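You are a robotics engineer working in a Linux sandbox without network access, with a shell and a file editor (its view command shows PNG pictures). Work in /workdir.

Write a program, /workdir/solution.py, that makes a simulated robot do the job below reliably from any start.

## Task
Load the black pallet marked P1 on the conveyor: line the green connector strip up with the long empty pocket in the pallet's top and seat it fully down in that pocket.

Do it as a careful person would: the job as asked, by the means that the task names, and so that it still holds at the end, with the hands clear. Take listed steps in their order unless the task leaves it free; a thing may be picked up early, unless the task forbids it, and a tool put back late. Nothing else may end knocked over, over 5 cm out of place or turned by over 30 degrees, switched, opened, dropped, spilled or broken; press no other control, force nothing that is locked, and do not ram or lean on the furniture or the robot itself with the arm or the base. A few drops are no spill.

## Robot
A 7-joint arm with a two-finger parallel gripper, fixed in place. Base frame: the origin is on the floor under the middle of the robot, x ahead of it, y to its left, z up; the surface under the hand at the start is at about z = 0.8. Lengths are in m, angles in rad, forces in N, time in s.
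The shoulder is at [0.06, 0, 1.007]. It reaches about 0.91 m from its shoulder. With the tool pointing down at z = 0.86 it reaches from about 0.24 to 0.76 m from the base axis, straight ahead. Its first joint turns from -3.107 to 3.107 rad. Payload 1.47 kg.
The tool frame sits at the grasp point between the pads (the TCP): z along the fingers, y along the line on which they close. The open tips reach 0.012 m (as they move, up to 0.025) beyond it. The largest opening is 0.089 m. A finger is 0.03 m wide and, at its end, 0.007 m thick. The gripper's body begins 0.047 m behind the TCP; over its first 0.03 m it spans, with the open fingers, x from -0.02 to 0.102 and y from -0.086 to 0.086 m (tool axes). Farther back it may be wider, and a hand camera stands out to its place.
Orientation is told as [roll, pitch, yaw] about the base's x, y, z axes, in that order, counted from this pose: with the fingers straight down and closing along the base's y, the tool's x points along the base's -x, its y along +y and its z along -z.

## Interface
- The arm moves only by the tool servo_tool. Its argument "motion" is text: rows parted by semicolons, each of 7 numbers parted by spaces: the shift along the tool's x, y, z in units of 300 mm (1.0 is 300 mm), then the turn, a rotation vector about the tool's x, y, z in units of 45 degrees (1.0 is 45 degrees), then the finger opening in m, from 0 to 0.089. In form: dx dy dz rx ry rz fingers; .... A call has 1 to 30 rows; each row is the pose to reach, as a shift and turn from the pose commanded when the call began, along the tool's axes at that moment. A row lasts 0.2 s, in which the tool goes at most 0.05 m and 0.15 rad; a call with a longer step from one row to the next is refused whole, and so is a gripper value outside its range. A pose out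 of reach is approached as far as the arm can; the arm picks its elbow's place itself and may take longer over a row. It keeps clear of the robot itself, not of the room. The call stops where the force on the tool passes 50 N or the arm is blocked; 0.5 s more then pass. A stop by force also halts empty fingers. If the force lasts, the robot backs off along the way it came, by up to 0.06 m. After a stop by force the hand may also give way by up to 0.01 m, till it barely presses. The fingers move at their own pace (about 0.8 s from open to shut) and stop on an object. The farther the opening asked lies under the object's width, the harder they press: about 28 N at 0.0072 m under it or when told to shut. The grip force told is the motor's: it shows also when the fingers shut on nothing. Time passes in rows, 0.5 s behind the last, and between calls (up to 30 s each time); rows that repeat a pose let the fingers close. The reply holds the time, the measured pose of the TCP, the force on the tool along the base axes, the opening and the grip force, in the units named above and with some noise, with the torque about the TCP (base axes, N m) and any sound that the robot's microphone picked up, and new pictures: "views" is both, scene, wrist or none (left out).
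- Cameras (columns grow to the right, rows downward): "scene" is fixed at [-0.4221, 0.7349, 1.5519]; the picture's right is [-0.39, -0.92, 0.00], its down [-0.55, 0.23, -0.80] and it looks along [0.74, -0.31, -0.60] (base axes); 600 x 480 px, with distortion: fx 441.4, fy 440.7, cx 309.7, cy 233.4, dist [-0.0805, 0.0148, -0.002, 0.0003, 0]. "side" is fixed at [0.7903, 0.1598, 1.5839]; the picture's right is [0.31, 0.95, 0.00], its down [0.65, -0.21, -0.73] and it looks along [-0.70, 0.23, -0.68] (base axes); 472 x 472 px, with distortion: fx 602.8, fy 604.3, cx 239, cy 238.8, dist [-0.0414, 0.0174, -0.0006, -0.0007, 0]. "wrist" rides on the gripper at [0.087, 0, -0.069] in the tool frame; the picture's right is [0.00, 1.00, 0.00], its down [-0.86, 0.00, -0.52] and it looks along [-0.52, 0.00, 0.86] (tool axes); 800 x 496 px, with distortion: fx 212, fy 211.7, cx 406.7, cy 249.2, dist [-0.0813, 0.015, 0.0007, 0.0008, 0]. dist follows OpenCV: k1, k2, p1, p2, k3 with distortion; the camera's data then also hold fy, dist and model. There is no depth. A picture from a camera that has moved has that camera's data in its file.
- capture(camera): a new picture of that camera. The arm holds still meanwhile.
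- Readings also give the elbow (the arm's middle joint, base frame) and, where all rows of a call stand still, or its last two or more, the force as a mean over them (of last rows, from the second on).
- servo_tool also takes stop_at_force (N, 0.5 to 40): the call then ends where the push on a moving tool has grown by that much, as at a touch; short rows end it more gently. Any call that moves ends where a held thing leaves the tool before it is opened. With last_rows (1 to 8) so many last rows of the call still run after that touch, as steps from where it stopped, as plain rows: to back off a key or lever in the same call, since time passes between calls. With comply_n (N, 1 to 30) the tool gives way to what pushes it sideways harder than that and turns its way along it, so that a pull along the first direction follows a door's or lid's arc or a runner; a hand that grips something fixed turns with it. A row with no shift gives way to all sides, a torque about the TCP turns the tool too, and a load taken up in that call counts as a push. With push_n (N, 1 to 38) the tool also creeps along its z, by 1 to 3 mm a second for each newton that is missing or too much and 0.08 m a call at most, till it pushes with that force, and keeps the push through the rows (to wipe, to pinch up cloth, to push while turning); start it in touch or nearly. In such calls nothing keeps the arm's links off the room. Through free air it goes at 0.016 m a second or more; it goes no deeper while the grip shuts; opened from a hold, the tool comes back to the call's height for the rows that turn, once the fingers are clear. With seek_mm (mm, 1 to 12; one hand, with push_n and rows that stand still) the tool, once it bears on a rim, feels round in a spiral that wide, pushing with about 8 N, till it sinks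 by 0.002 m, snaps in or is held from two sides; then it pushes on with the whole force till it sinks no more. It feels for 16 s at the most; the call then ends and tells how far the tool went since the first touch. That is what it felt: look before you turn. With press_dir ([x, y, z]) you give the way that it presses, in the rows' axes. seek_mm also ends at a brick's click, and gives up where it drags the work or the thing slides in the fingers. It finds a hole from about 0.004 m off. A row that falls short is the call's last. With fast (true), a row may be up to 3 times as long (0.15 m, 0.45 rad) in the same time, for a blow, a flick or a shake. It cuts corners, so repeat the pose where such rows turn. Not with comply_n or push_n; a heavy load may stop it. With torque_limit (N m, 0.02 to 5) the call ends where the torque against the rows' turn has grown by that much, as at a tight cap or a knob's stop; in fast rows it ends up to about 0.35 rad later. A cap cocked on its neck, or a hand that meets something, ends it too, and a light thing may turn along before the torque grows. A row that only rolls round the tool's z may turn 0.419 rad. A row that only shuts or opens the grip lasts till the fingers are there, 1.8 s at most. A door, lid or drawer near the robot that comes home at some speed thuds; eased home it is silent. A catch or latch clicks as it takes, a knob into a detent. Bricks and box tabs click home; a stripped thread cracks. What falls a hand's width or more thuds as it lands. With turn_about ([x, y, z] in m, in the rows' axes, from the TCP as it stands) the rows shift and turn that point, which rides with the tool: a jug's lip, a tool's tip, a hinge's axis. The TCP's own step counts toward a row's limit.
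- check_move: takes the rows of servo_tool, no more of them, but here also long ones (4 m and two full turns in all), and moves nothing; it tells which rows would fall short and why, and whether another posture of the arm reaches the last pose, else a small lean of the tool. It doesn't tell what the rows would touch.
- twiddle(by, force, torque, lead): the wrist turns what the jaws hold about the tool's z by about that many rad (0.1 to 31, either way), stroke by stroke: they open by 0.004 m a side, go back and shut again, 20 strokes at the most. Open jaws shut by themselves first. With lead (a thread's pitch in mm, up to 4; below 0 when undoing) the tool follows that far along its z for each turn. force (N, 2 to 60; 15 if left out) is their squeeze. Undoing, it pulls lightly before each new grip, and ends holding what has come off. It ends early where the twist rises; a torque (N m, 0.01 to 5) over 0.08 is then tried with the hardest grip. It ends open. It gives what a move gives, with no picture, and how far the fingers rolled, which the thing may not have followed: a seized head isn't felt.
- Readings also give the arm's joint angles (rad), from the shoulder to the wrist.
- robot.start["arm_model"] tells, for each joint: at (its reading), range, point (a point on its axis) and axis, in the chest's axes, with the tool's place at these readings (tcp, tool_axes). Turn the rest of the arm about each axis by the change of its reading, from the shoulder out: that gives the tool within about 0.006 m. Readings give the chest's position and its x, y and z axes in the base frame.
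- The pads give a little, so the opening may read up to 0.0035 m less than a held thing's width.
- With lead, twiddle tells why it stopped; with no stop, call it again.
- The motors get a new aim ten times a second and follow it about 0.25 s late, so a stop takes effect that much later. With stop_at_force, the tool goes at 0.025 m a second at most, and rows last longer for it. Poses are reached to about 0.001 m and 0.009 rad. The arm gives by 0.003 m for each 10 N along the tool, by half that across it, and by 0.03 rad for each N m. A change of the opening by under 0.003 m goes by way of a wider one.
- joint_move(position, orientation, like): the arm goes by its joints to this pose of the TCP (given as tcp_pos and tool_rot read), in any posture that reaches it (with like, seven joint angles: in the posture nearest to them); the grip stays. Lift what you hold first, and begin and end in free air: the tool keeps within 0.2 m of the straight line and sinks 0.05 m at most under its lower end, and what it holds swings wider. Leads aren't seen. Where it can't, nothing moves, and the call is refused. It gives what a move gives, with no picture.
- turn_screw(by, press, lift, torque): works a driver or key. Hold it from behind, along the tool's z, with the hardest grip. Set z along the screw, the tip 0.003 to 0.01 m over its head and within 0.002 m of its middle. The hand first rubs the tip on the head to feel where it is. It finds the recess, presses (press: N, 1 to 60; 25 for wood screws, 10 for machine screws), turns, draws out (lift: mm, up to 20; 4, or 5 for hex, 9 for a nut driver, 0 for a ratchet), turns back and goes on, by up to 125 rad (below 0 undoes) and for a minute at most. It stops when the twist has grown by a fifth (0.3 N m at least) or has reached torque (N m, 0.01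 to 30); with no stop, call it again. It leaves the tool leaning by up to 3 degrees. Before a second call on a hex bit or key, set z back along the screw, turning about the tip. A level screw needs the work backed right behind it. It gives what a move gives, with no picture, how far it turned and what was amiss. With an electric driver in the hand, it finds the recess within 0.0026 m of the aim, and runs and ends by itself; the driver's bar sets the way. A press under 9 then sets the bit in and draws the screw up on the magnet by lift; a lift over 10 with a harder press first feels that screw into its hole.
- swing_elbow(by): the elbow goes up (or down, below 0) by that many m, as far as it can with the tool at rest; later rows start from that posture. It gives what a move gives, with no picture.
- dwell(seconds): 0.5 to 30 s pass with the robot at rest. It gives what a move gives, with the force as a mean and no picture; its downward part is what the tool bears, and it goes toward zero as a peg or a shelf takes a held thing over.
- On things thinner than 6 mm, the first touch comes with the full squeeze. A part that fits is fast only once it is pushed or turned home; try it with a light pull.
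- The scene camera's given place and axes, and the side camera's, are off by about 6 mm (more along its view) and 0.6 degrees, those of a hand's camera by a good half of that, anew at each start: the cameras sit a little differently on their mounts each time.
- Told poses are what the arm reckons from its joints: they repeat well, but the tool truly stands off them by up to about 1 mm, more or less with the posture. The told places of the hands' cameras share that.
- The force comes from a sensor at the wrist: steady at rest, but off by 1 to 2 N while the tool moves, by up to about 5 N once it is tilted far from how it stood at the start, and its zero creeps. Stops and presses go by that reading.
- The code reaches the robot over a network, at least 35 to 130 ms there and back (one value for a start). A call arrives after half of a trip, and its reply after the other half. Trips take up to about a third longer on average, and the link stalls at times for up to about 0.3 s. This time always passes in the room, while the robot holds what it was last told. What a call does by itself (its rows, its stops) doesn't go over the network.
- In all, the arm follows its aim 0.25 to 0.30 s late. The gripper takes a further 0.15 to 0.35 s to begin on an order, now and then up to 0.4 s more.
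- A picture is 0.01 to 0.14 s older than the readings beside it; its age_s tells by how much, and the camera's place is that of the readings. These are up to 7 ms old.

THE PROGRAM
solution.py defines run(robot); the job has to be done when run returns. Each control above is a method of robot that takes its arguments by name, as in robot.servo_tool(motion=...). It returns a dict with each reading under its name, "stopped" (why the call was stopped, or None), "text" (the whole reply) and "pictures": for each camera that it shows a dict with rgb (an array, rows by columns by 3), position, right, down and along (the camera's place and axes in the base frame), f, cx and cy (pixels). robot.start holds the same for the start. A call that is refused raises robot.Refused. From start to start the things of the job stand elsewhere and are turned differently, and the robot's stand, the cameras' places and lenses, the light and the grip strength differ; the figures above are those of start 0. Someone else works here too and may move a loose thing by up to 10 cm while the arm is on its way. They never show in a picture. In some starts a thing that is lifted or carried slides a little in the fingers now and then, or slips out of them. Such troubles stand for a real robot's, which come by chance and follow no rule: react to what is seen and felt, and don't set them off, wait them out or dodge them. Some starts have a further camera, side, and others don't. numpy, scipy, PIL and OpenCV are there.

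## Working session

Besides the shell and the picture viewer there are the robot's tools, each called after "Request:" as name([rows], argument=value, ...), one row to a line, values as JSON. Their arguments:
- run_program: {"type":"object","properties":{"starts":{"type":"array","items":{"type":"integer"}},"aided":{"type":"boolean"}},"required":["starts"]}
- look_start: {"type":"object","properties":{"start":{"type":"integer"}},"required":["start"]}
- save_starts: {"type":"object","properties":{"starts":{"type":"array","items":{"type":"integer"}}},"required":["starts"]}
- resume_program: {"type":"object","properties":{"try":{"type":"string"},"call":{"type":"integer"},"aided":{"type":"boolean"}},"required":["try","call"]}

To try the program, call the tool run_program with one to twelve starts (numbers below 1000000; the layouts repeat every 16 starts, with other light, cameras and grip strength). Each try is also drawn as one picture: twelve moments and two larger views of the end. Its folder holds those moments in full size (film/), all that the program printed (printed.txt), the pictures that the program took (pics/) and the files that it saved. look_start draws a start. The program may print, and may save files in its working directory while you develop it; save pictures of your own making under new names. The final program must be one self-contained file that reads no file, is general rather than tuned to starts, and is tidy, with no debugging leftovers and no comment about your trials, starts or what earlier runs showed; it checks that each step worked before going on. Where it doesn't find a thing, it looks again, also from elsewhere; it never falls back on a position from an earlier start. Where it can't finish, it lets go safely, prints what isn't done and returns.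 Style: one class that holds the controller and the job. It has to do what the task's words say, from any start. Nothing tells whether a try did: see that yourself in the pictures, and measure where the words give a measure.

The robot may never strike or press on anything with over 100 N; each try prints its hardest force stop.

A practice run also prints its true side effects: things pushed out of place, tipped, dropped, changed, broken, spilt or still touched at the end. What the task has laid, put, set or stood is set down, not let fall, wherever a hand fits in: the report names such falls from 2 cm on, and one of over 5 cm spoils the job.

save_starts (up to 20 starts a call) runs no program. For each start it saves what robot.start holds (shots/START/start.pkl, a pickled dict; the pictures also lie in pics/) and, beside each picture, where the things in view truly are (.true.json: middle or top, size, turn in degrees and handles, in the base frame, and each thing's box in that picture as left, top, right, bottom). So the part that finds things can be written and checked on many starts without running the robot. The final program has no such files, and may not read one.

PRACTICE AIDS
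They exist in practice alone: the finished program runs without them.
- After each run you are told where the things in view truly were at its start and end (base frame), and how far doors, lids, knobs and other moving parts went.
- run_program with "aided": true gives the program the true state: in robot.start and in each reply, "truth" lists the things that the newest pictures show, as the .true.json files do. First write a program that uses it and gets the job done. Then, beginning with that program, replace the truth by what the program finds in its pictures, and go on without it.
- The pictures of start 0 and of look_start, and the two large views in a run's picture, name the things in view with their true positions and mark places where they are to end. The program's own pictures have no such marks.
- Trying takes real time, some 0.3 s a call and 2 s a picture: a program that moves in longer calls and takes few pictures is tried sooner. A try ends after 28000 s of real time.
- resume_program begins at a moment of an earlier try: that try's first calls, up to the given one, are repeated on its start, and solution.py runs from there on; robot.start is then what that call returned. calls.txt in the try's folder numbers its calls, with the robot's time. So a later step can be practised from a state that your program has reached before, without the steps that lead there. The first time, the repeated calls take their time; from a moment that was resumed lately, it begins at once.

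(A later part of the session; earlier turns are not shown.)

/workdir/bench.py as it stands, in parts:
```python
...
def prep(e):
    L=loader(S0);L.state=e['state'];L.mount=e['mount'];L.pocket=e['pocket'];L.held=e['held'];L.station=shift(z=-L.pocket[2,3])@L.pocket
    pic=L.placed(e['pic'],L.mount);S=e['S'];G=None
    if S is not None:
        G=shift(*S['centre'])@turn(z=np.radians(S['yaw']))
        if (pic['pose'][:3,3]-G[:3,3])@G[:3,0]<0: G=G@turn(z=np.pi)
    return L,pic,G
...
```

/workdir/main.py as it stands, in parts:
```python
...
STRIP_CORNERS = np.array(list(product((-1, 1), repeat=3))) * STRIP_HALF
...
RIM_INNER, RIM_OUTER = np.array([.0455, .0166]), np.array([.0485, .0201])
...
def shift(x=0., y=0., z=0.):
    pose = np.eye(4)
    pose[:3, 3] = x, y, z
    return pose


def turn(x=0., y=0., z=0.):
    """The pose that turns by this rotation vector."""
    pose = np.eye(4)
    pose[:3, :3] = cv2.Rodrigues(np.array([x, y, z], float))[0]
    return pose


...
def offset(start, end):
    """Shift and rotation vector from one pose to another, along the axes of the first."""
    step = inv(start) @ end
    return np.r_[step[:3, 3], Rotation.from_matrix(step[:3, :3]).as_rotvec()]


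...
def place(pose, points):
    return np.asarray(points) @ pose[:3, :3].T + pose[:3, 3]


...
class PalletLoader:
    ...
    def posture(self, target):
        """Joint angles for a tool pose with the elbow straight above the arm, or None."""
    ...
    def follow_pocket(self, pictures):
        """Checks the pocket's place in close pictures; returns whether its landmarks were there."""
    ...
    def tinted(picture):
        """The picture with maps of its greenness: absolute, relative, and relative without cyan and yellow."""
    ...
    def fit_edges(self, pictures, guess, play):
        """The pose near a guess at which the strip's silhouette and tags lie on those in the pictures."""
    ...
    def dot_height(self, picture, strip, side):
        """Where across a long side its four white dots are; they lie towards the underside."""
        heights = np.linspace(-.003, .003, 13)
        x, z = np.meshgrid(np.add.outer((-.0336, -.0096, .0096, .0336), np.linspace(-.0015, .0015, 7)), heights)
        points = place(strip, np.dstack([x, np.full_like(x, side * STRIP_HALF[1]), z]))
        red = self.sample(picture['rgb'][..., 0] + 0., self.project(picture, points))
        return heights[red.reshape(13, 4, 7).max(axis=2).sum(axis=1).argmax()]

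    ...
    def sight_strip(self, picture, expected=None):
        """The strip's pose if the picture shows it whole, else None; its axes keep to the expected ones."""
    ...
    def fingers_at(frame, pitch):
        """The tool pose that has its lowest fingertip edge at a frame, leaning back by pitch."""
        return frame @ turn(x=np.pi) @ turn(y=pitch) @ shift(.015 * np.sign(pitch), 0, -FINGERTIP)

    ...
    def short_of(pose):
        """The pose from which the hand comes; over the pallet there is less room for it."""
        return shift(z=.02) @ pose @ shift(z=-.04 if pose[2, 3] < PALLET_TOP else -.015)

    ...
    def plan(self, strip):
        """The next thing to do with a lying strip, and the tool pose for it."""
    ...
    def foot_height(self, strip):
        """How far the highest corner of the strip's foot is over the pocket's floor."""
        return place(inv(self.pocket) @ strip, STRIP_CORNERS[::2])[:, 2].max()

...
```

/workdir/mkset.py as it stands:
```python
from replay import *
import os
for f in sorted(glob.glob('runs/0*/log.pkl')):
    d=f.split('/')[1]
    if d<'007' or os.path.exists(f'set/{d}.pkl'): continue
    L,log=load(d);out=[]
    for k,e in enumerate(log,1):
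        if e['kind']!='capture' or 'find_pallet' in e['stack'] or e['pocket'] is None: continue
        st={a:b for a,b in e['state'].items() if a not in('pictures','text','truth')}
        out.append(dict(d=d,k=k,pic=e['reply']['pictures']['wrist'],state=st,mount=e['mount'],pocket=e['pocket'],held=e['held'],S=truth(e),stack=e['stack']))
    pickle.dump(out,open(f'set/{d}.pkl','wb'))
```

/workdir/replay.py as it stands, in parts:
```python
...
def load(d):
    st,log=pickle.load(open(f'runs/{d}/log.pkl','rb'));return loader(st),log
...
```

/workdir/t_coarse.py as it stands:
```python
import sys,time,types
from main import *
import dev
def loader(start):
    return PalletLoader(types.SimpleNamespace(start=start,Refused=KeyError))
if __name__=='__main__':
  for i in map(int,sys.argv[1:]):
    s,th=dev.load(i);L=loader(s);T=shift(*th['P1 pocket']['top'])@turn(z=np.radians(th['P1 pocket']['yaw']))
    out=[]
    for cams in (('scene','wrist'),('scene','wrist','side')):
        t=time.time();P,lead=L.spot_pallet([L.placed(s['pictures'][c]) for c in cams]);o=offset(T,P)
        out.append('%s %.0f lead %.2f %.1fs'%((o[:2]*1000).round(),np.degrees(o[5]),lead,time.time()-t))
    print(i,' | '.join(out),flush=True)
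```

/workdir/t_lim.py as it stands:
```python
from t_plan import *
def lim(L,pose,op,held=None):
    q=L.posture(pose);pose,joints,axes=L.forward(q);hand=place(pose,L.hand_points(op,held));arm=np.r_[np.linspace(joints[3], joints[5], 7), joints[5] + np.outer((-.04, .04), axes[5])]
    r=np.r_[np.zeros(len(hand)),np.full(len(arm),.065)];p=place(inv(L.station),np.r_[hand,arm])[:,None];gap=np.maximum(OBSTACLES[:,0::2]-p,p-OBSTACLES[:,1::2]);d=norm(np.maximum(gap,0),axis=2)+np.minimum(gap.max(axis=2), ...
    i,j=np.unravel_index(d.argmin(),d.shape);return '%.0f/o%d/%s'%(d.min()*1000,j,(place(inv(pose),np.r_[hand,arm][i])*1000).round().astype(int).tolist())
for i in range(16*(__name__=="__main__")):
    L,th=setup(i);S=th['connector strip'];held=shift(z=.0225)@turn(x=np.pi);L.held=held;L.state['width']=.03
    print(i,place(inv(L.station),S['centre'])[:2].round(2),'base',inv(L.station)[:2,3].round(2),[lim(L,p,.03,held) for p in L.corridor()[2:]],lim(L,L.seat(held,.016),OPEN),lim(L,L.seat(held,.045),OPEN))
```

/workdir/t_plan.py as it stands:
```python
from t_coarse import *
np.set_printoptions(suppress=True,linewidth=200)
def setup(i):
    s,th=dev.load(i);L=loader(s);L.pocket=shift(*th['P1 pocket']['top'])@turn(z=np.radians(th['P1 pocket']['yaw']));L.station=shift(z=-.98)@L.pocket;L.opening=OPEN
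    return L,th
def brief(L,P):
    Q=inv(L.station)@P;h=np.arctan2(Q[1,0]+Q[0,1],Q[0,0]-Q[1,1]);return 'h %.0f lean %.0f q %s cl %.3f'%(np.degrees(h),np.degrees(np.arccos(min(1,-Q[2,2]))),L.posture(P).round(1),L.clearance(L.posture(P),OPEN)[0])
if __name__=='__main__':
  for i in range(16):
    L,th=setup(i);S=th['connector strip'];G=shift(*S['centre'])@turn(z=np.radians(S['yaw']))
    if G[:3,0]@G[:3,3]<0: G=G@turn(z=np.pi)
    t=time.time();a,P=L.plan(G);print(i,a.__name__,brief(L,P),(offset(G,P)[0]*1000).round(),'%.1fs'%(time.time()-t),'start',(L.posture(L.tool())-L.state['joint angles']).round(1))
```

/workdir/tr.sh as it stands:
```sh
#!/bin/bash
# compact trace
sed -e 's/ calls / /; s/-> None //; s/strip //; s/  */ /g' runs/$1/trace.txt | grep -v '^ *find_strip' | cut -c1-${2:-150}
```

Request:
run_program(starts=[65,66,74,75,77,79,67,70], aided=true)

```text
start 65: the program ran to its end; ended at 88 s after 51 calls; force stops 0; side effects: none; picture: runs/011_start65/film.png
truly, at the start (base frame, m): connector strip middle [0.163, 0.752, 0.807], turned -10.0 degrees; P1 pocket top [0.374, 0.528, 0.98], turned 45.0 degrees
truly, at the end (base frame, m): connector strip middle [0.374, 0.528, 0.987], turned 45.0 degrees; P1 pocket top [0.374, 0.528, 0.98], turned 45.0 degrees; left end switch plunger middle [0.218, 0.383, 0.954], slid to -0.0 (shut 0.0, open 0.004); workpiece pallet middle [0.364, 0.527, 0.959], turned 45.0 degrees; press lever middle [0.531, 0.225, 1.114], turned to -0.0 degrees (shut 0.0, open 100.0)
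truly, parts that move: press lever turns from 0 (shut) to 100 (open) degrees: -0 at the start, -0 to -0 on the way, -0 at the end; press ram slides from 0 (shut) to 52 (open) mm: 0 at the start, 0 to 0 on the way, 0 at the end; tester lid turns from 0 (shut) to 100 (open) degrees: -0 at the start, -0 to -0 on the way, -0 at the end; left end switch plunger slides from 0 (shut) to 4 (open) mm: -0 at the start, -0 to -0 on the way, -0 at the end; test button slides from 0 (shut) to 4 (open) mm: -0 at the start, -0 to -0 on the way, -0 at the end
Done: the strip is seated in P1.

start 66: the program ran to its end; ended at 100 s after 61 calls; force stops 0; side effects: none; picture: runs/011_start66/film.png
truly, at the start (base frame, m): connector strip middle [0.629, 0.047, 0.807], turned -100.0 degrees; P1 pocket top [0.588, -0.341, 0.98], turned 0.0 degrees; workpiece pallet middle [0.58, -0.334, 0.959], turned 0.0 degrees
truly, at the end (base frame, m): connector strip middle [0.588, -0.341, 0.987], turned 180.0 degrees; P1 pocket top [0.588, -0.341, 0.98], turned 0.0 degrees; left end switch plunger middle [0.375, -0.333, 0.954], slid to -0.0 (shut 0.0, open 0.004); workpiece pallet middle [0.58, -0.334, 0.959], turned 0.0 degrees; press lever middle [0.485, -0.666, 1.114], turned to -0.0 degrees (shut 0.0, open 100.0)
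truly, parts that move: press lever turns from 0 (shut) to 100 (open) degrees: -0 at the start, -0 to -0 on the way, -0 at the end; press ram slides from 0 (shut) to 52 (open) mm: 0 at the start, 0 to 0 on the way, 0 at the end; tester lid turns from 0 (shut) to 100 (open) degrees: -0 at the start, -0 to -0 on the way, -0 at the end; left end switch plunger slides from 0 (shut) to 4 (open) mm: -0 at the start, -0 to -0 on the way, -0 at the end; test button slides from 0 (shut) to 4 (open) mm: -0 at the start, -0 to -0 on the way, -0 at the end
Setback: the strip slipped out of the fingers.
Done: the strip is seated in P1.

start 74: the program ran to its end; ended at 119 s after 72 calls; force stops 0; side effects: none; picture: runs/011_start74/film.png
truly, at the start (base frame, m): connector strip middle [-0.005, 0.795, 0.807], turned 138.0 degrees; P1 pocket top [0.48, 0.422, 0.98], turned 45.0 degrees; left end switch plunger middle [0.324, 0.277, 0.954], slid to -0.0 (shut 0.0, open 0.004); workpiece pallet middle [0.47, 0.421, 0.959], turned 45.0 degrees
truly, at the end (base frame, m): connector strip middle [0.48, 0.423, 0.987], turned 45.0 degrees; P1 pocket top [0.48, 0.422, 0.98], turned 45.0 degrees; left end switch plunger middle [0.324, 0.277, 0.954], slid to -0.0 (shut 0.0, open 0.004); workpiece pallet middle [0.47, 0.421, 0.959], turned 45.0 degrees; press lever middle [0.637, 0.119, 1.114], turned to -0.0 degrees (shut 0.0, open 100.0)
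truly, parts that move: left end switch plunger slides from 0 (shut) to 4 (open) mm: -0 at the start, -0 to -0 on the way, -0 at the end; press lever turns from 0 (shut) to 100 (open) degrees: -0 at the start, -0 to -0 on the way, -0 at the end; press ram slides from 0 (shut) to 52 (open) mm: 0 at the start, 0 to 0 on the way, 0 at the end; tester lid turns from 0 (shut) to 100 (open) degrees: -0 at the start, -0 to -0 on the way, -0 at the end; test button slides from 0 (shut) to 4 (open) mm: -0 at the start, -0 to -0 on the way, -0 at the end
Done: the strip is seated in P1.

start 75: the program ran to its end; ended at 106 s after 67 calls; force stops 0; side effects: none; picture: runs/011_start75/film.png
truly, at the start (base frame, m): connector strip middle [0.0, 0.747, 0.807], turned -4.0 degrees; P1 pocket top [0.338, 0.492, 0.98], turned 45.0 degrees; workpiece pallet middle [0.328, 0.492, 0.959], turned 45.0 degrees
truly, at the end (base frame, m): connector strip middle [0.339, 0.492, 0.987], turned 45.0 degrees; P1 pocket top [0.338, 0.492, 0.98], turned 45.0 degrees; left end switch plunger middle [0.183, 0.348, 0.954], slid to -0.0 (shut 0.0, open 0.004); workpiece pallet middle [0.328, 0.492, 0.959], turned 45.0 degrees; press lever middle [0.496, 0.19, 1.114], turned to -0.0 degrees (shut 0.0, open 100.0)
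truly, parts that move: press lever turns from 0 (shut) to 100 (open) degrees: -0 at the start, -0 to -0 on the way, -0 at the end; press ram slides from 0 (shut) to 52 (open) mm: 0 at the start, 0 to 0 on the way, 0 at the end; tester lid turns from 0 (shut) to 100 (open) degrees: -0 at the start, -0 to -0 on the way, -0 at the end; left end switch plunger slides from 0 (shut) to 4 (open) mm: -0 at the start, -0 to -0 on the way, -0 at the end; test button slides from 0 (shut) to 4 (open) mm: -0 at the start, -0 to -0 on the way, -0 at the end
Setback: the strip slipped out of the fingers.
Done: the strip is seated in P1.

start 77: the program ran to its end; ended at 79 s after 43 calls; force stops 0; side effects: none; picture: runs/011_start77/film.png
truly, at the start (base frame, m): connector strip middle [0.571, 0.431, 0.807], turned -24.0 degrees; P1 pocket top [0.538, 0.109, 0.98], turned 0.0 degrees; press lever middle [0.435, -0.216, 1.114], turned to -0.0 degrees (shut 0.0, open 100.0); press ram middle [0.395, -0.25, 0.995], slid to 0.0 (shut 0.0, open 0.052); workpiece pallet middle [0.53, 0.116, 0.959], turned 0.0 degrees; tester lid middle [0.65, -0.183, 0.863], turned to -0.0 degrees (shut 0.0, open 100.0)
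truly, at the end (base frame, m): connector strip middle [0.538, 0.11, 0.987], turned 180.0 degrees; P1 pocket top [0.538, 0.109, 0.98], turned 0.0 degrees; left end switch plunger middle [0.325, 0.117, 0.954], slid to -0.0 (shut 0.0, open 0.004); workpiece pallet middle [0.53, 0.116, 0.959], turned 0.0 degrees; press lever middle [0.435, -0.216, 1.114], turned to -0.0 degrees (shut 0.0, open 100.0)
truly, parts that move: press lever turns from 0 (shut) to 100 (open) degrees: -0 at the start, -0 to -0 on the way, -0 at the end; press ram slides from 0 (shut) to 52 (open) mm: 0 at the start, 0 to 0 on the way, 0 at the end; tester lid turns from 0 (shut) to 100 (open) degrees: -0 at the start, -0 to -0 on the way, -0 at the end; left end switch plunger slides from 0 (shut) to 4 (open) mm: -0 at the start, -0 to -0 on the way, -0 at the end; test button slides from 0 (shut) to 4 (open) mm: -0 at the start, -0 to -0 on the way, -0 at the end
Done: the strip is seated in P1.

start 79: the program ran to its end; ended at 92 s after 54 calls; force stops 0; side effects: none; picture: runs/011_start79/film.png
truly, at the start (base frame, m): connector strip middle [0.164, 0.443, 0.807], turned 128.0 degrees; P1 pocket top [0.445, 0.528, 0.98], turned 45.0 degrees; press lever middle [0.602, 0.225, 1.114], turned to -0.0 degrees (shut 0.0, open 100.0); workpiece pallet middle [0.434, 0.527, 0.959], turned 45.0 degrees
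truly, at the end (base frame, m): connector strip middle [0.445, 0.528, 0.987], turned 45.0 degrees; P1 pocket top [0.445, 0.528, 0.98], turned 45.0 degrees; left end switch plunger middle [0.289, 0.383, 0.954], slid to -0.0 (shut 0.0, open 0.004); workpiece pallet middle [0.434, 0.527, 0.959], turned 45.0 degrees; press lever middle [0.602, 0.225, 1.114], turned to -0.0 degrees (shut 0.0, open 100.0)
truly, parts that move: press lever turns from 0 (shut) to 100 (open) degrees: -0 at the start, -0 to -0 on the way, -0 at the end; press ram slides from 0 (shut) to 52 (open) mm: 0 at the start, 0 to 0 on the way, 0 at the end; tester lid turns from 0 (shut) to 100 (open) degrees: -0 at the start, -0 to -0 on the way, -0 at the end; left end switch plunger slides from 0 (shut) to 4 (open) mm: -0 at the start, -0 to -0 on the way, -0 at the end; test button slides from 0 (shut) to 4 (open) mm: -0 at the start, -0 to -0 on the way, -0 at the end
Done: the strip is seated in P1.

start 67: the program ran to its end; ended at 72 s after 45 calls; force stops 0; side effects: none; picture: runs/011_start67/film.png
truly, at the start (base frame, m): connector strip middle [0.163, 0.611, 0.807], turned -13.0 degrees; P1 pocket top [0.444, 0.528, 0.98], turned 45.0 degrees
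truly, at the end (base frame, m): connector strip middle [0.445, 0.528, 0.987], turned 45.0 degrees; P1 pocket top [0.444, 0.528, 0.98], turned 45.0 degrees; left end switch plunger middle [0.288, 0.383, 0.954], slid to -0.0 (shut 0.0, open 0.004); workpiece pallet middle [0.434, 0.528, 0.959], turned 45.0 degrees; press lever middle [0.602, 0.226, 1.114], turned to -0.0 degrees (shut 0.0, open 100.0)
truly, parts that move: press lever turns from 0 (shut) to 100 (open) degrees: -0 at the start, -0 to -0 on the way, -0 at the end; press ram slides from 0 (shut) to 52 (open) mm: 0 at the start, 0 to 0 on the way, 0 at the end; tester lid turns from 0 (shut) to 100 (open) degrees: -0 at the start, -0 to -0 on the way, -0 at the end; left end switch plunger slides from 0 (shut) to 4 (open) mm: -0 at the start, -0 to -0 on the way, -0 at the end; test button slides from 0 (shut) to 4 (open) mm: -0 at the start, -0 to -0 on the way, -0 at the end
Done: the strip is seated in P1.

start 70: the program ran to its end; ended at 93 s after 58 calls; force stops 0; side effects: none; picture: runs/011_start70/film.png
truly, at the start (base frame, m): connector strip middle [0.163, 0.642, 0.807], turned -44.0 degrees; P1 pocket top [0.338, 0.492, 0.98], turned 45.0 degrees; press lever middle [0.496, 0.19, 1.114], turned to -0.0 degrees (shut 0.0, open 100.0); press ram middle [0.491, 0.138, 0.995], slid to 0.0 (shut 0.0, open 0.052); left end switch plunger middle [0.182, 0.348, 0.954], slid to -0.0 (shut 0.0, open 0.004); workpiece pallet middle [0.328, 0.492, 0.959], turned 45.0 degrees
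truly, at the end (base frame, m): connector strip middle [0.338, 0.492, 0.987], turned -135.0 degrees; P1 pocket top [0.338, 0.493, 0.98], turned 45.0 degrees; left end switch plunger middle [0.182, 0.348, 0.954], slid to -0.0 (shut 0.0, open 0.004); workpiece pallet middle [0.328, 0.492, 0.959], turned 45.0 degrees; press lever middle [0.496, 0.19, 1.114], turned to -0.0 degrees (shut 0.0, open 100.0)
truly, parts that move: press lever turns from 0 (shut) to 100 (open) degrees: -0 at the start, -0 to -0 on the way, -0 at the end; press ram slides from 0 (shut) to 52 (open) mm: 0 at the start, 0 to 0 on the way, 0 at the end; left end switch plunger slides from 0 (shut) to 4 (open) mm: -0 at the start, -0 to -0 on the way, -0 at the end; tester lid turns from 0 (shut) to 100 (open) degrees: -0 at the start, -0 to -0 on the way, -0 at the end; test button slides from 0 (shut) to 4 (open) mm: -0 at the start, -0 to -0 on the way, -0 at the end
Setback: the strip slipped out of the fingers.
Done: the strip is seated in P1.
```

```bash
cd /workdir && for s in 65 66 74 75 77 79 67 70; do echo == $s; ./tr.sh 011_start$s 110 | sed 's/ q .*//' | grep -v find_; done
```

```text
== 65
 slide 18-22 t 48 [-0.0772 0.2808 0.807 ] yaw -55.1 tilt 0
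 pick 28-32 t 61 [-0.0779 0.2801 0.867 ] yaw -55.1 tilt 0
carry 34-36 t 69 [-0.0056 0.0007 1.01 ] yaw -0.1 tilt 0
insert 37-42 t 76 [0. 0.0007 0.987 ] yaw -0.1 tilt 0
seated 45-50 t 86 -> True [0. 0.0007 0.987 ] yaw -0.1 tilt 0
== 66
 slide 17-20 t 46 [0.0026 0.467 0.807 ] yaw 75.7 tilt 0
 pick 27-31 t 59 [0.0016 0.467 0.866 ] yaw 75.7 tilt 0
 ! call 33 carry/travel ['stopped in row 16: the held thing left the tool; the commanded pose is now the measu
carry 33-33 t 63 -> RAISE the slipped out of the fingers strip [-0.0365 0.2351 0.807 ] yaw 11.7 tilt 0
 pick 39-43 t 74 [-0.0375 0.2361 0.867 ] yaw 11.7 tilt 0
carry 45-46 t 80 [-0.0047 -0. 1.006 ] yaw -0.3 tilt 3
insert 47-52 t 88 [ 0.0003 -0. 0.987 ] yaw -0.3 tilt 0
seated 55-60 t 97 -> True [ 0.0003 -0. 0.987 ] yaw -0.3 tilt 0
== 74
 slide 19-22 t 47 [-0.0123 0.5577 0.807 ] yaw 88.6 tilt 0
 slide 30-34 t 72 [-0.0482 0.4731 0.807 ] yaw 88.6 tilt 0
 pick 41-45 t 84 [-0.0468 0.4688 0.864 ] yaw 88.6 tilt 2
carry 47-49 t 93 [-0.0053 -0.0003 1.013 ] yaw -0.4 tilt 7
insert 50-62 t 105 [0.0011 0.0004 0.987 ] yaw -0.4 tilt 0
seated 65-71 t 116 -> True [0.0011 0.0004 0.987 ] yaw -0.4 tilt 0
== 75
 slide 19-23 t 50 [-0.099 0.3389 0.807 ] yaw -49.3 tilt 0
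 pick 29-33 t 61 -> RAISE the slipped out of the fingers strip [-0.0983 0.3368 0.807 ] yaw -41.3 tilt 0
 pick 39-43 t 76 [-0.0983 0.3368 0.867 ] yaw -41.3 tilt 0
carry 45-46 t 83 [-0.007 0.0011 1.005 ] yaw -0.3 tilt 4
insert 47-58 t 94 [-0.0006 -0.0011 0.987 ] yaw -0.3 tilt 0
seated 61-66 t 103 -> True [-0.0006 -0.0011 0.987 ] yaw -0.3 tilt 0
== 77
 pick 19-23 t 46 [0.0287 0.3234 0.867 ] yaw -22.8 tilt 0
carry 25-27 t 57 [-0.007 -0.0007 1.011 ] yaw -0.8 tilt 6
insert 28-34 t 67 [0.001 0.0003 0.987 ] yaw 0.2 tilt 0
seated 37-42 t 76 -> True [0.001 0.0003 0.987 ] yaw 0.2 tilt 0
== 79
 slide 19-23 t 49 [-0.1968 0.2016 0.807 ] yaw 84.0 tilt 0
 pick 29-33 t 61 [-0.1975 0.2008 0.867 ] yaw 84.0 tilt 0
carry 35-37 t 70 [-0.005 0.0002 1.009 ] yaw 0.0 tilt 0
insert 38-45 t 79 [0.0006 0.0002 0.987 ] yaw 0.0 tilt 0
seated 48-53 t 89 -> True [0.0006 0.0002 0.987 ] yaw 0.0 tilt 0
== 67
 pick 18-22 t 43 [-0.1401 0.2587 0.868 ] yaw -57.1 tilt 0
carry 24-26 t 51 [-0.0069 0.0004 1.007 ] yaw -0.1 tilt 3
insert 27-36 t 60 [0.0002 0.0004 0.987 ] yaw -0.1 tilt 0
seated 39-44 t 70 -> True [0.0002 0.0004 0.987 ] yaw -0.1 tilt 0
== 70
 pick 20-24 t 46 [-0.0201 0.2299 0.864 ] yaw -88.8 tilt 1
 ! call 26 carry/travel ['stopped in row 7: the held thing left the tool; the commanded pose is now the measur
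carry 26-26 t 48 -> RAISE the slipped out of the fingers strip [-0.0215 0.2299 0.807 ] yaw 84.2 tilt 0
 pick 32-36 t 60 [-0.0201 0.2284 0.863 ] yaw 84.2 tilt 4
carry 38-40 t 69 [-0.0059 0.0001 1.009 ] yaw 0.2 tilt 8
insert 41-49 t 80 [-0.0017 0.0001 0.987 ] yaw 0.2 tilt 0
seated 52-57 t 90 -> True [-0.0017 0.0001 0.987 ] yaw 0.2 tilt 0
```

View /workdir/runs/011_start74/film.png

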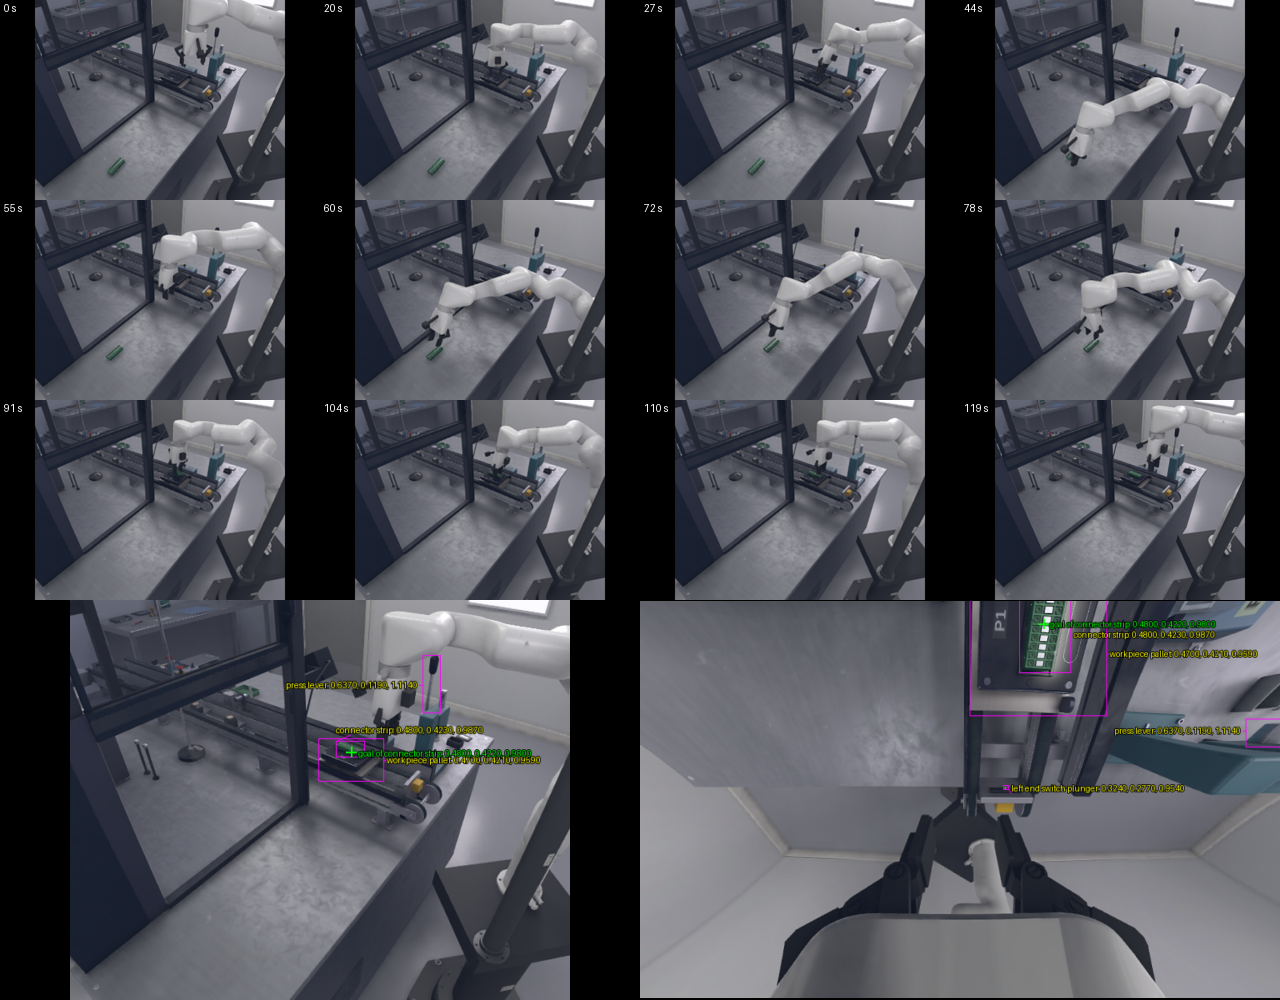

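```bash
cd /workdir && for d in runs/008* runs/010* runs/011*; do d=$(basename $d); echo -n "$d: "; grep -E '^ *carry' runs/$d/trace.txt | sed -E 's/.*(RAISE|None).*strip \[ *([^ ]+) +([^ ]+) +([^] ]+) *\] yaw [^ ]+ tilt ([0-9]+).*/\1:\4:\5/; s/None://; s/RAISE.*/slip/' | tr '\n' ' '; echo; done; python3 replay.py 011_start74 45 63 | cut -c1-170
```

```text
008_start35: 1.012:0 
008_start36: 1.011:0 
008_start37: 1.011:0 
008_start38: slip slip 
008_start39: slip 1.013:0 
008_start40: 1.009:0 1.012:0 
008_start41: 1.012:0 
008_start42: 1.012:6 
008_start43: 1.013:0 
008_start44: 1.011:1 
008_start45: 1.012:0 
008_start47: slip 1.012:180 
010_start48: 1.009:0 1.01:2 1.009:1 1.008:1 
010_start49: 1.008:1 1.017:13 1.008:0 1.008:1 1.007:0 1.018:13 1.014:9 
010_start50: slip slip 1.005:0 1.003:1 1.005:0 1.005:3 1.007:1 
010_start51: 1.007:0 1.017:13 1.008:0 1.018:13 1.016:12 1.008:0 
010_start52: slip 1.007:0 1.016:12 1.017:13 1.003:1 slip slip slip slip 
010_start55: 1.01:1 1.016:13 1.016:13 1.011:7 1.008:1 1.015:13 1.015:12 
010_start57: slip 1.007:1 1.008:1 1.016:12 1.018:13 1.007:0 1.018:12 1.017:13 slip slip 1.013:8 
010_start63: 1.005:0 1.01:1 slip 1.008:0 1.018:13 1.018:13 1.006:0 
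011_start65: 1.01:0 
011_start66: slip 1.006:3 
011_start67: 1.007:3 
011_start70: slip 1.009:8 
011_start74: 1.013:7 
011_start75: 1.005:4 
011_start77: 1.011:6 
011_start79: 1.009:0 
45 fetch/pick/straight [-47.8 454.2 -90.2] [0.5, -0.1, -0.4] [0.0, 0.08, 0.0] 0.03 
46    see [ 0.2 -0.1 -0.8] [-0.8  1.2  0.4] tilt 2 iou 0.95 | pocket [ -46.7  469.  -116. ] [-1.6  0.3 89. ] foot -122.4 [0.856, 0.873]
47 carry/travel [-18.    3.6  57.7] [0.0, -0.1, -0.7] [-0.01, 0.02, -0.01] 0.03 
48 carry/travel [-18.1  -0.2  60. ] [0.4, 0.2, -0.5] [-0.03, 0.06, -0.01] 0.03 
49    see [-0.8  0.1  0.6] [-1.5  6.1  1. ] tilt 7 iou 0.94 | pocket [-6.  -0.2 33.4] [-1.5  6.1  0.6] foot 31.0 [1.0, 1.026]
50 insert/straight [-14.6  -0.2  49.7] [0.4, -0.3, -0.2] [0.04, 0.07, 0.01] 0.03 
51 insert/straight [-14.8  -0.1  40.9] [0.6, -0.1, -0.4] [0.0, 0.09, 0.01] 0.03 
52    see [ 0.5 -0.2  1.1] [-0.1  1.9  0.8] tilt 3 iou 0.94 | pocket [ 0.5  0.2 14.9] [-0.1  1.9  0.5] foot 8.9 [0.984, 1.004]
53 insert/straight [-16.8   0.6  41.6] [0.4, -0.3, -0.1] [0.03, 0.08, 0.01] 0.03 
54    see [-1.1  0.2 -0.2] [0.3 0.9 0.1] tilt 1 iou 0.93 | pocket [-1.3  0.7 14.5] [ 0.3  0.9 -0.3] foot 7.8 [0.987, 1.004]
55 insert/straight [-15.5  -1.2  44.3] [0.3, 0.3, -0.3] [-0.06, 0.05, 0.0] 0.03 
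56    see [-0.8 -0.  -0.2] [0.4 0.2 0.6] tilt 1 iou 0.92 | pocket [ 0.3 -1.  17.6] [0.4 0.2 0.2] foot 10.3 [0.99, 1.006]
57 insert/straight [-16.   -0.3  43.1] [0.7, 0.0, -0.2] [-0.01, 0.11, 0.01] 0.03 
58    see [-0.6 -0.2 -0.4] [ 0.2 -0.   0.6] tilt 0 iou 0.92 | pocket [-0.1 -0.4 16.3] [ 0.2 -0.   0.1] foot 8.8 [0.989, 1.004]
59 insert/straight [-15.3   0.6  33.5] [0.6, 0.1, 0.7] [0.02, 0.02, 0.01] 0.03 stopped in row 15: the force on the tool changed b
60    see [0.3 0.1 1.3] [ 0.2 -0.9  0.1] tilt 0 iou 0.94 | pocket [1.5 0.6 7.9] [ 0.2 -0.9 -0.3] foot 1.2 [0.98, 0.995]
61 insert/release/set_fingers [-15.3   0.6  33.5] [0.4, 0.0, 0.1] [-0.01, 0.05, 0.0] 0.0441 
62 insert/release/straight [-18.4  -0.1  53.1] [0.3, -0.4, -0.3] [0.05, 0.05, 0.01] 0.0441 
63 set_fingers [-18.2  -0.1  53.2] [0.4, -0.4, -0.3] [0.06, 0.06, 0.01] 0.046 
```

```bash
cd /workdir && grep find_pallet runs/01[01]*/trace.txt | sed 's/ q .*//; s/strip.*//' | cut -c6-70; cat > t_moved.py <<'E'
import os;os.environ['OMP_NUM_THREADS']=os.environ['OPENBLAS_NUM_THREADS']='1'
from t_plan import *
import multiprocessing as mp
def one(i):
    L,th=setup(i);S=th['connector strip'];c=place(inv(L.station),S['centre']);y0=np.radians(S['yaw'])-np.arctan2(L.station[1,0],L.station[0,0]);out=[];bad=[]
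    for a in np.radians(range(0,360,30)):
      for dy in (-.5,.5):
        p=c+(.1*np.cos(a),.1*np.sin(a),0);G=L.station@shift(*p)@turn(z=y0+dy);K=place(inv(L.station)@G,STRIP_CORNERS)
        if K[:,0].max()>.098 or p[0]<-.3 or K[:,1].min()<.07: out.append('-');continue
        try: out.append(L.plan(G)[0].__name__[0])
        except RuntimeError: out.append('X');bad.append((*p[:2].round(2).tolist(),round(np.degrees(y0+dy)),round(norm(G[:2,3]),2).item()))
    return '%2d %s %s %s'%(i,c[:2].round(2),''.join(out),bad)
with mp.Pool(2) as p:
    for r in p.imap(one,range(16)): print(r,flush=True)
E
time python3 t_moved.py
```

```text
010_start48/trace.txt:find_pallet calls 2-13 t 27 -> True 
010_start49/trace.txt:find_pallet calls 2-13 t 28 -> True 
010_start50/trace.txt:find_pallet calls 2-14 t 28 -> True 
010_start51/trace.txt:find_pallet calls 2-21 t 56 -> True 
010_start52/trace.txt:find_pallet calls 2-13 t 27 -> True 
010_start55/trace.txt:find_pallet calls 2-14 t 29 -> True 
010_start57/trace.txt:find_pallet calls 2-13 t 27 -> True 
010_start63/trace.txt:find_pallet calls 2-13 t 28 -> True 
011_start65/trace.txt:find_pallet calls 2-14 t 29 -> True 
011_start66/trace.txt:find_pallet calls 2-13 t 29 -> True 
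011_start67/trace.txt:find_pallet calls 2-14 t 28 -> True 
011_start70/trace.txt:find_pallet calls 2-14 t 28 -> True 
011_start74/trace.txt:find_pallet calls 2-13 t 27 -> True 
011_start75/trace.txt:find_pallet calls 2-13 t 27 -> True 
011_start77/trace.txt:find_pallet calls 2-14 t 27 -> True 
011_start79/trace.txt:find_pallet calls 2-13 t 28 -> True 
 0 [-0.08  0.47] pppppppppppppppppppppppp []
 1 [0.01 0.31] ----s-sspspppppppppps--- []
 2 [0.04 0.39] ------ssppppppppppps---- []
 3 [-0.14  0.26] pppppppppppppppppppppppp []
 4 [-0.13  0.36] pppppppppppppppppppppppp []
 5 [-0.24  0.32] pppppppppp------pppppppp []
 6 [-0.02  0.23] ----psppppppppppppsssp-- []
 7 [-0.23  0.35] pppppppppp------pppppppp []
 8 [-0.09  0.26] pppppppppppppppppppppppp []
 9 [-0.2   0.27] pppppppppppppppppppppppp []
10 [-0.08  0.61] sXXXXXsssspspppppppppsss [(0.02, 0.61, 122, 0.87), (0.01, 0.66, 64, 0.89), (0.01, 0.66, 122, 0.89), (-0.03, 0.69, 64, 0.89), (-0.03, 0.69, 122, 0.89)]
11 [-0.06  0.42] sssssssspspsppppppppppss []
12 [-0.13  0.28] pppppppppppppppppppppppp []
13 [0.03 0.32] ------sppppppppppppp---- []
14 [-0.04  0.2 ] -spspppppppppppp------ss []
15 [-0.26  0.14] sppppppp---------------- []
real	0m41.576s
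user	1m9.219s
sys	0m0.119s
```

```bash
cd /workdir && cat > t_far.py <<'E'
from t_lim import *
L,th=setup(10)
for r in (.84,.87,.89):
  for p in (.3,.45,.6,.75,.9,1.05):
    T=L.fingers_at(turn(z=1.57)@shift(r,0,.815),p);f=lambda P:None if L.posture(P) is None else L.posture(P)[[1,3,5]].round(2)
    print(r,p,f(T),f(L.short_of(T)),f(shift(y=-.09)@L.short_of(T)))
E
python3 t_far.py; grep -h "truly, at the start" -r runs/01*/printed.txt 2>/dev/null | head -3; python3 - <<'E'
import pickle,glob,numpy as np
for f in sorted(glob.glob('/workdir/set/*.pkl')):
    E=pickle.load(open(f,'rb'));d=f.split('/')[-1][:-4]
    st,_=None,None
    import json
    P=[np.array(e['S']['centre']) for e in E[:8] if e['S'] and e['held'] is None and e['S']['centre'][2]<.81]
    first=[e['k'] for e in E if e['held'] is not None][:1]
    P=[np.array(e['S']['centre']) for e in E if e['S'] and (not first or e['k']<first[0])]
    if P and np.linalg.norm(P[0]-P[-1])>.005: print(d,[ (p[:2].round(2).tolist(),round(float(np.hypot(*p[:2])),2)) for i,p in enumerate(P) if i==0 or np.linalg.norm(p-P[i-1])>.005])
E
```

```text
0.84 0.3 None None [0.85 1.08 0.92]
0.84 0.45 None None [0.7  1.41 0.59]
0.84 0.6 [1.21 0.74 0.59] [0.98 1.01 0.56] [0.62 1.63 0.29]
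0.84 0.75 [1.09 1.05 0.25] [0.89 1.28 0.23] [0.6  1.76 0.04]
0.84 0.9 [1.08 1.15 0.02] [0.88 1.36 0.  ] [ 0.62  1.88 -0.29]
0.84 1.05 [ 1.12  1.23 -0.28] [ 0.91  1.51 -0.35] [ 0.68  1.97 -0.56]
0.87 0.3 None None [1.06 0.7  1.08]
0.87 0.45 None None [0.82 1.2  0.67]
0.87 0.6 None [1.28 0.46 0.8 ] [0.72 1.46 0.36]
0.87 0.75 [1.32 0.63 0.44] [1.02 1.03 0.34] [0.68 1.63 0.09]
0.87 0.9 [1.22 0.91 0.12] [0.98 1.21 0.05] [ 0.72  1.66 -0.21]
0.87 1.05 None [ 1.02  1.29 -0.25] [ 0.75  1.83 -0.5 ]
0.89 0.3 None None None
0.89 0.45 None None [0.92 1.02 0.75]
0.89 0.6 None None [0.8  1.34 0.41]
0.89 0.75 None [1.16 0.79 0.45] [0.74 1.53 0.13]
0.89 0.9 [1.41 0.57 0.27] [1.07 1.07 0.12] None
0.89 1.05 None None [ 0.8   1.73 -0.45]
007_start33 [([0.16, 0.75], 0.77), ([0.16, 0.67], 0.69)]
007_start34 [([0.63, 0.05], 0.63), ([0.56, -0.0], 0.56)]
008_start36 [([0.06, 0.59], 0.59), ([0.14, 0.55], 0.57)]
008_start39 [([0.14, 0.5], 0.52), ([0.18, 0.46], 0.49)]
008_start42 [([-0.0, 0.8], 0.8), ([0.05, 0.72], 0.72)]
008_start43 [([0.0, 0.75], 0.75), ([0.03, 0.66], 0.66)]
008_start47 [([0.16, 0.44], 0.47), ([0.23, 0.5], 0.55), ([0.18, 0.58], 0.6)]
009_start50 [([0.63, 0.05], 0.63), ([0.55, -0.0], 0.55), ([0.61, -0.01], 0.61)]
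009_start61 [([0.57, 0.43], 0.72), ([0.52, 0.51], 0.72)]
010_start49 [([0.16, 0.75], 0.77), ([0.12, 0.67], 0.68)]
010_start50 [([0.63, 0.05], 0.63), ([0.58, -0.0], 0.58)]
010_start63 [([0.16, 0.44], 0.47), ([0.16, 0.53], 0.56)]
```

```bash
cd /workdir && python3 mkset.py && cat > t_seated.py <<'E'
from bench import *
def one(f):
    E=pickle.load(open(f,'rb'));out=[];k=0
    while k<len(E):
        if 'seated' in E[k]['stack'] and k+2<len(E):
            trio=[prep(e) for e in E[k:k+3]];L=trio[2][0];pics=[L.tinted(t[1]) for t in trio];S=E[k+2]['S']
            L.follow_pocket(pics);s=L.sight_strip(pics[0])
            if s is None: out.append((E[k]['d'],E[k]['k'],S and S['foot_top_z'],S and S['tilt'],'none'))
            else:
                up=s[2,2];s=L.fit_edges(pics,s,[.005,.005,.005,.1,.1,.1]);foot=place(inv(L.pocket)@s,STRIP_CORNERS[::2])
                out.append((E[k]['d'],E[k]['k'],S['foot_top_z'],S['tilt'],round(up,2),round((abs(foot[:,:2])-RIM_INNER).max()*1000,1),round(L.foot_height(s)*1000,1)))
            k+=3
        else: k+=1
    return out
if __name__=='__main__':
    with mp.Pool(2) as p: R=sum(p.map(one,sorted(f for q in sys.argv[1:] for f in glob.glob(f'set/*{q}*.pkl')),1),[])
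    good=[r for r in R if r[2] and r[2][1]<.9955 and r[3]<2 and len(r)>5]
    print(len(good),'out',np.percentile([r[5] for r in good],[0,50,90,100]),'foot',np.percentile([r[6] for r in good],[0,10,50,90,100]))
    for r in R:
        if r not in good or r[5]>.6 or r[6]>1.3: print(*r)
E
python3 t_seated.py 008 009 010 011
```

```text
49 out [-1.4 -0.8 -0.4 -0.2] foot [-0.6  -0.22  0.3   0.7   1.1 ]
010_start49 43 [0.98, 0.999] 3 1.0 3.7 4.7
010_start49 218 [0.98, 1.0] 10 1.0 2.7 3.8
010_start50 218 [0.98, 1.0] 10 0.99 3.5 5.2
010_start51 42 [0.98, 0.999] 3 1.0 3.2 4.0
010_start51 121 [0.98, 1.0] 9 0.99 2.5 4.1
010_start52 87 [0.98, 0.999] 3 1.0 2.9 4.9
010_start55 34 [0.98, 1.0] 9 0.99 2.3 4.0
010_start55 88 [0.98, 0.999] 3 1.0 2.3 4.5
010_start55 183 [0.98, 1.0] 10 0.99 3.8 5.1
010_start57 135 [0.98, 1.0] 10 0.99 3.1 5.1
010_start57 207 [0.984, 0.999] 0 1.0 3.7 5.1
010_start63 299 [0.98, 0.999] 3 1.0 2.5 4.7
```

```bash
cd /workdir && cat > t_dots.py <<'E'
from bench import *
def one(f):
    out=[];ribs=[]
    for e in pickle.load(open(f,'rb')):
        if e['held'] is not None or e['S'] is None: continue
        L,pic,G=prep(e)
        if norm(G[:3,3]-pic['pose'][:3,3])>.215: continue
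        E=L.sight_strip(pic)
        if E is None: continue
        eye=offset(E,pic['pose'])[:3]
        if norm(eye)>.21: continue
        if abs(eye[2])>abs(eye[1]): ribs.append((e['d'],e['k'],'/'.join(e['stack']),e['S']['tilt'],round(L.ribs(pic,E if eye[2]>0 else E@turn(x=np.pi)),1),round(E[2,2],1)))
        else: out.append((e['d'],e['k'],'/'.join(e['stack']),e['S']['tilt'],round(L.dot_height(pic,E,np.sign(eye[1]))*1000,1),E[:3,2].round(1),(eye*1000).round()))
    return out,ribs
if __name__=='__main__':
    with mp.Pool(2) as p: R=p.map(one,sorted(glob.glob('set/*.pkl')),1)
    for o,_ in R:
        for r in o: print(*r)
    ribs=sum((r for _,r in R),[])
    up=[r for r in ribs if r[3]<30];dn=[r for r in ribs if r[3]>150]
    print(len(up),sorted(up,key=lambda r:r[4])[:5]);print(len(dn),sorted(dn,key=lambda r:-r[4])[:4]);print([r for r in ribs if 30<=r[3]<=150])
E
python3 t_dots.py
```

```text
008_start47 49 find_strip 90 -1.5 [-1.   0.3  0. ] [  90. -168.   -8.]
008_start47 51 fetch 90 -1.5 [-1.   0.3 -0. ] [  86. -156.   -3.]
008_start47 54 fetch/pick 90 -1.5 [-1.   0.3 -0. ] [ 89. -95.  -1.]
008_start47 66 find_strip 90 -1.5 [-0.7  0.7 -0. ] [  87. -161.   -2.]
008_start47 68 fetch 90 -1.5 [-0.7  0.7 -0. ] [  87. -155.   -0.]
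008_start47 71 fetch/pick 90 -1.5 [-0.7  0.7 -0. ] [ 87. -95.  -1.]
009_start61 209 fetch 90 -1.5 [ 0.1  1.  -0. ] [  81. -158.    4.]
009_start61 217 find_strip 90 -1.5 [0.1 1.  0. ] [  82. -176.    3.]
009_start61 219 fetch 90 -1.5 [0.1 1.  0. ] [  82. -147.    2.]
009_start61 222 fetch/pick 90 -1.5 [0.1 1.  0. ] [ 82. -86.   1.]
010_start49 158 fetch 90 -1.5 [ 0.8  0.5 -0. ] [ 92. 161.   2.]
010_start49 161 fetch/pick 90 -1.5 [ 0.8  0.5 -0. ] [ 90. 103.   4.]
685 [('010_start63', 18, 'fetch', 0, np.float64(5.6), np.float64(1.0)), ('010_start63', 181, 'fetch', 0, np.float64(6.0), np.float64(1.0)), ('007_start34', 16, 'fetch', 0, np.float64(6.1), np.float64(1.0)), ('010_start49', 115, 'fetch', 6, np.float64(6.2), np.float64(1.0)), ('010_start63', 20, 'fetch', 0, np.float64(6.2), np.float64(1.0))]
76 [('009_start50', 134, 'fetch/pick', 180, np.float64(0.9), np.float64(-1.0)), ('010_start48', 31, 'fetch', 180, np.float64(0.9), np.float64(-1.0)), ('010_start48', 37, 'fetch/pick', 180, np.float64(0.9), np.float64(-1.0)), ('009_start48', 33, 'fetch', 180, np.float64(0.8), np.float64(-1.0))]
[]
```

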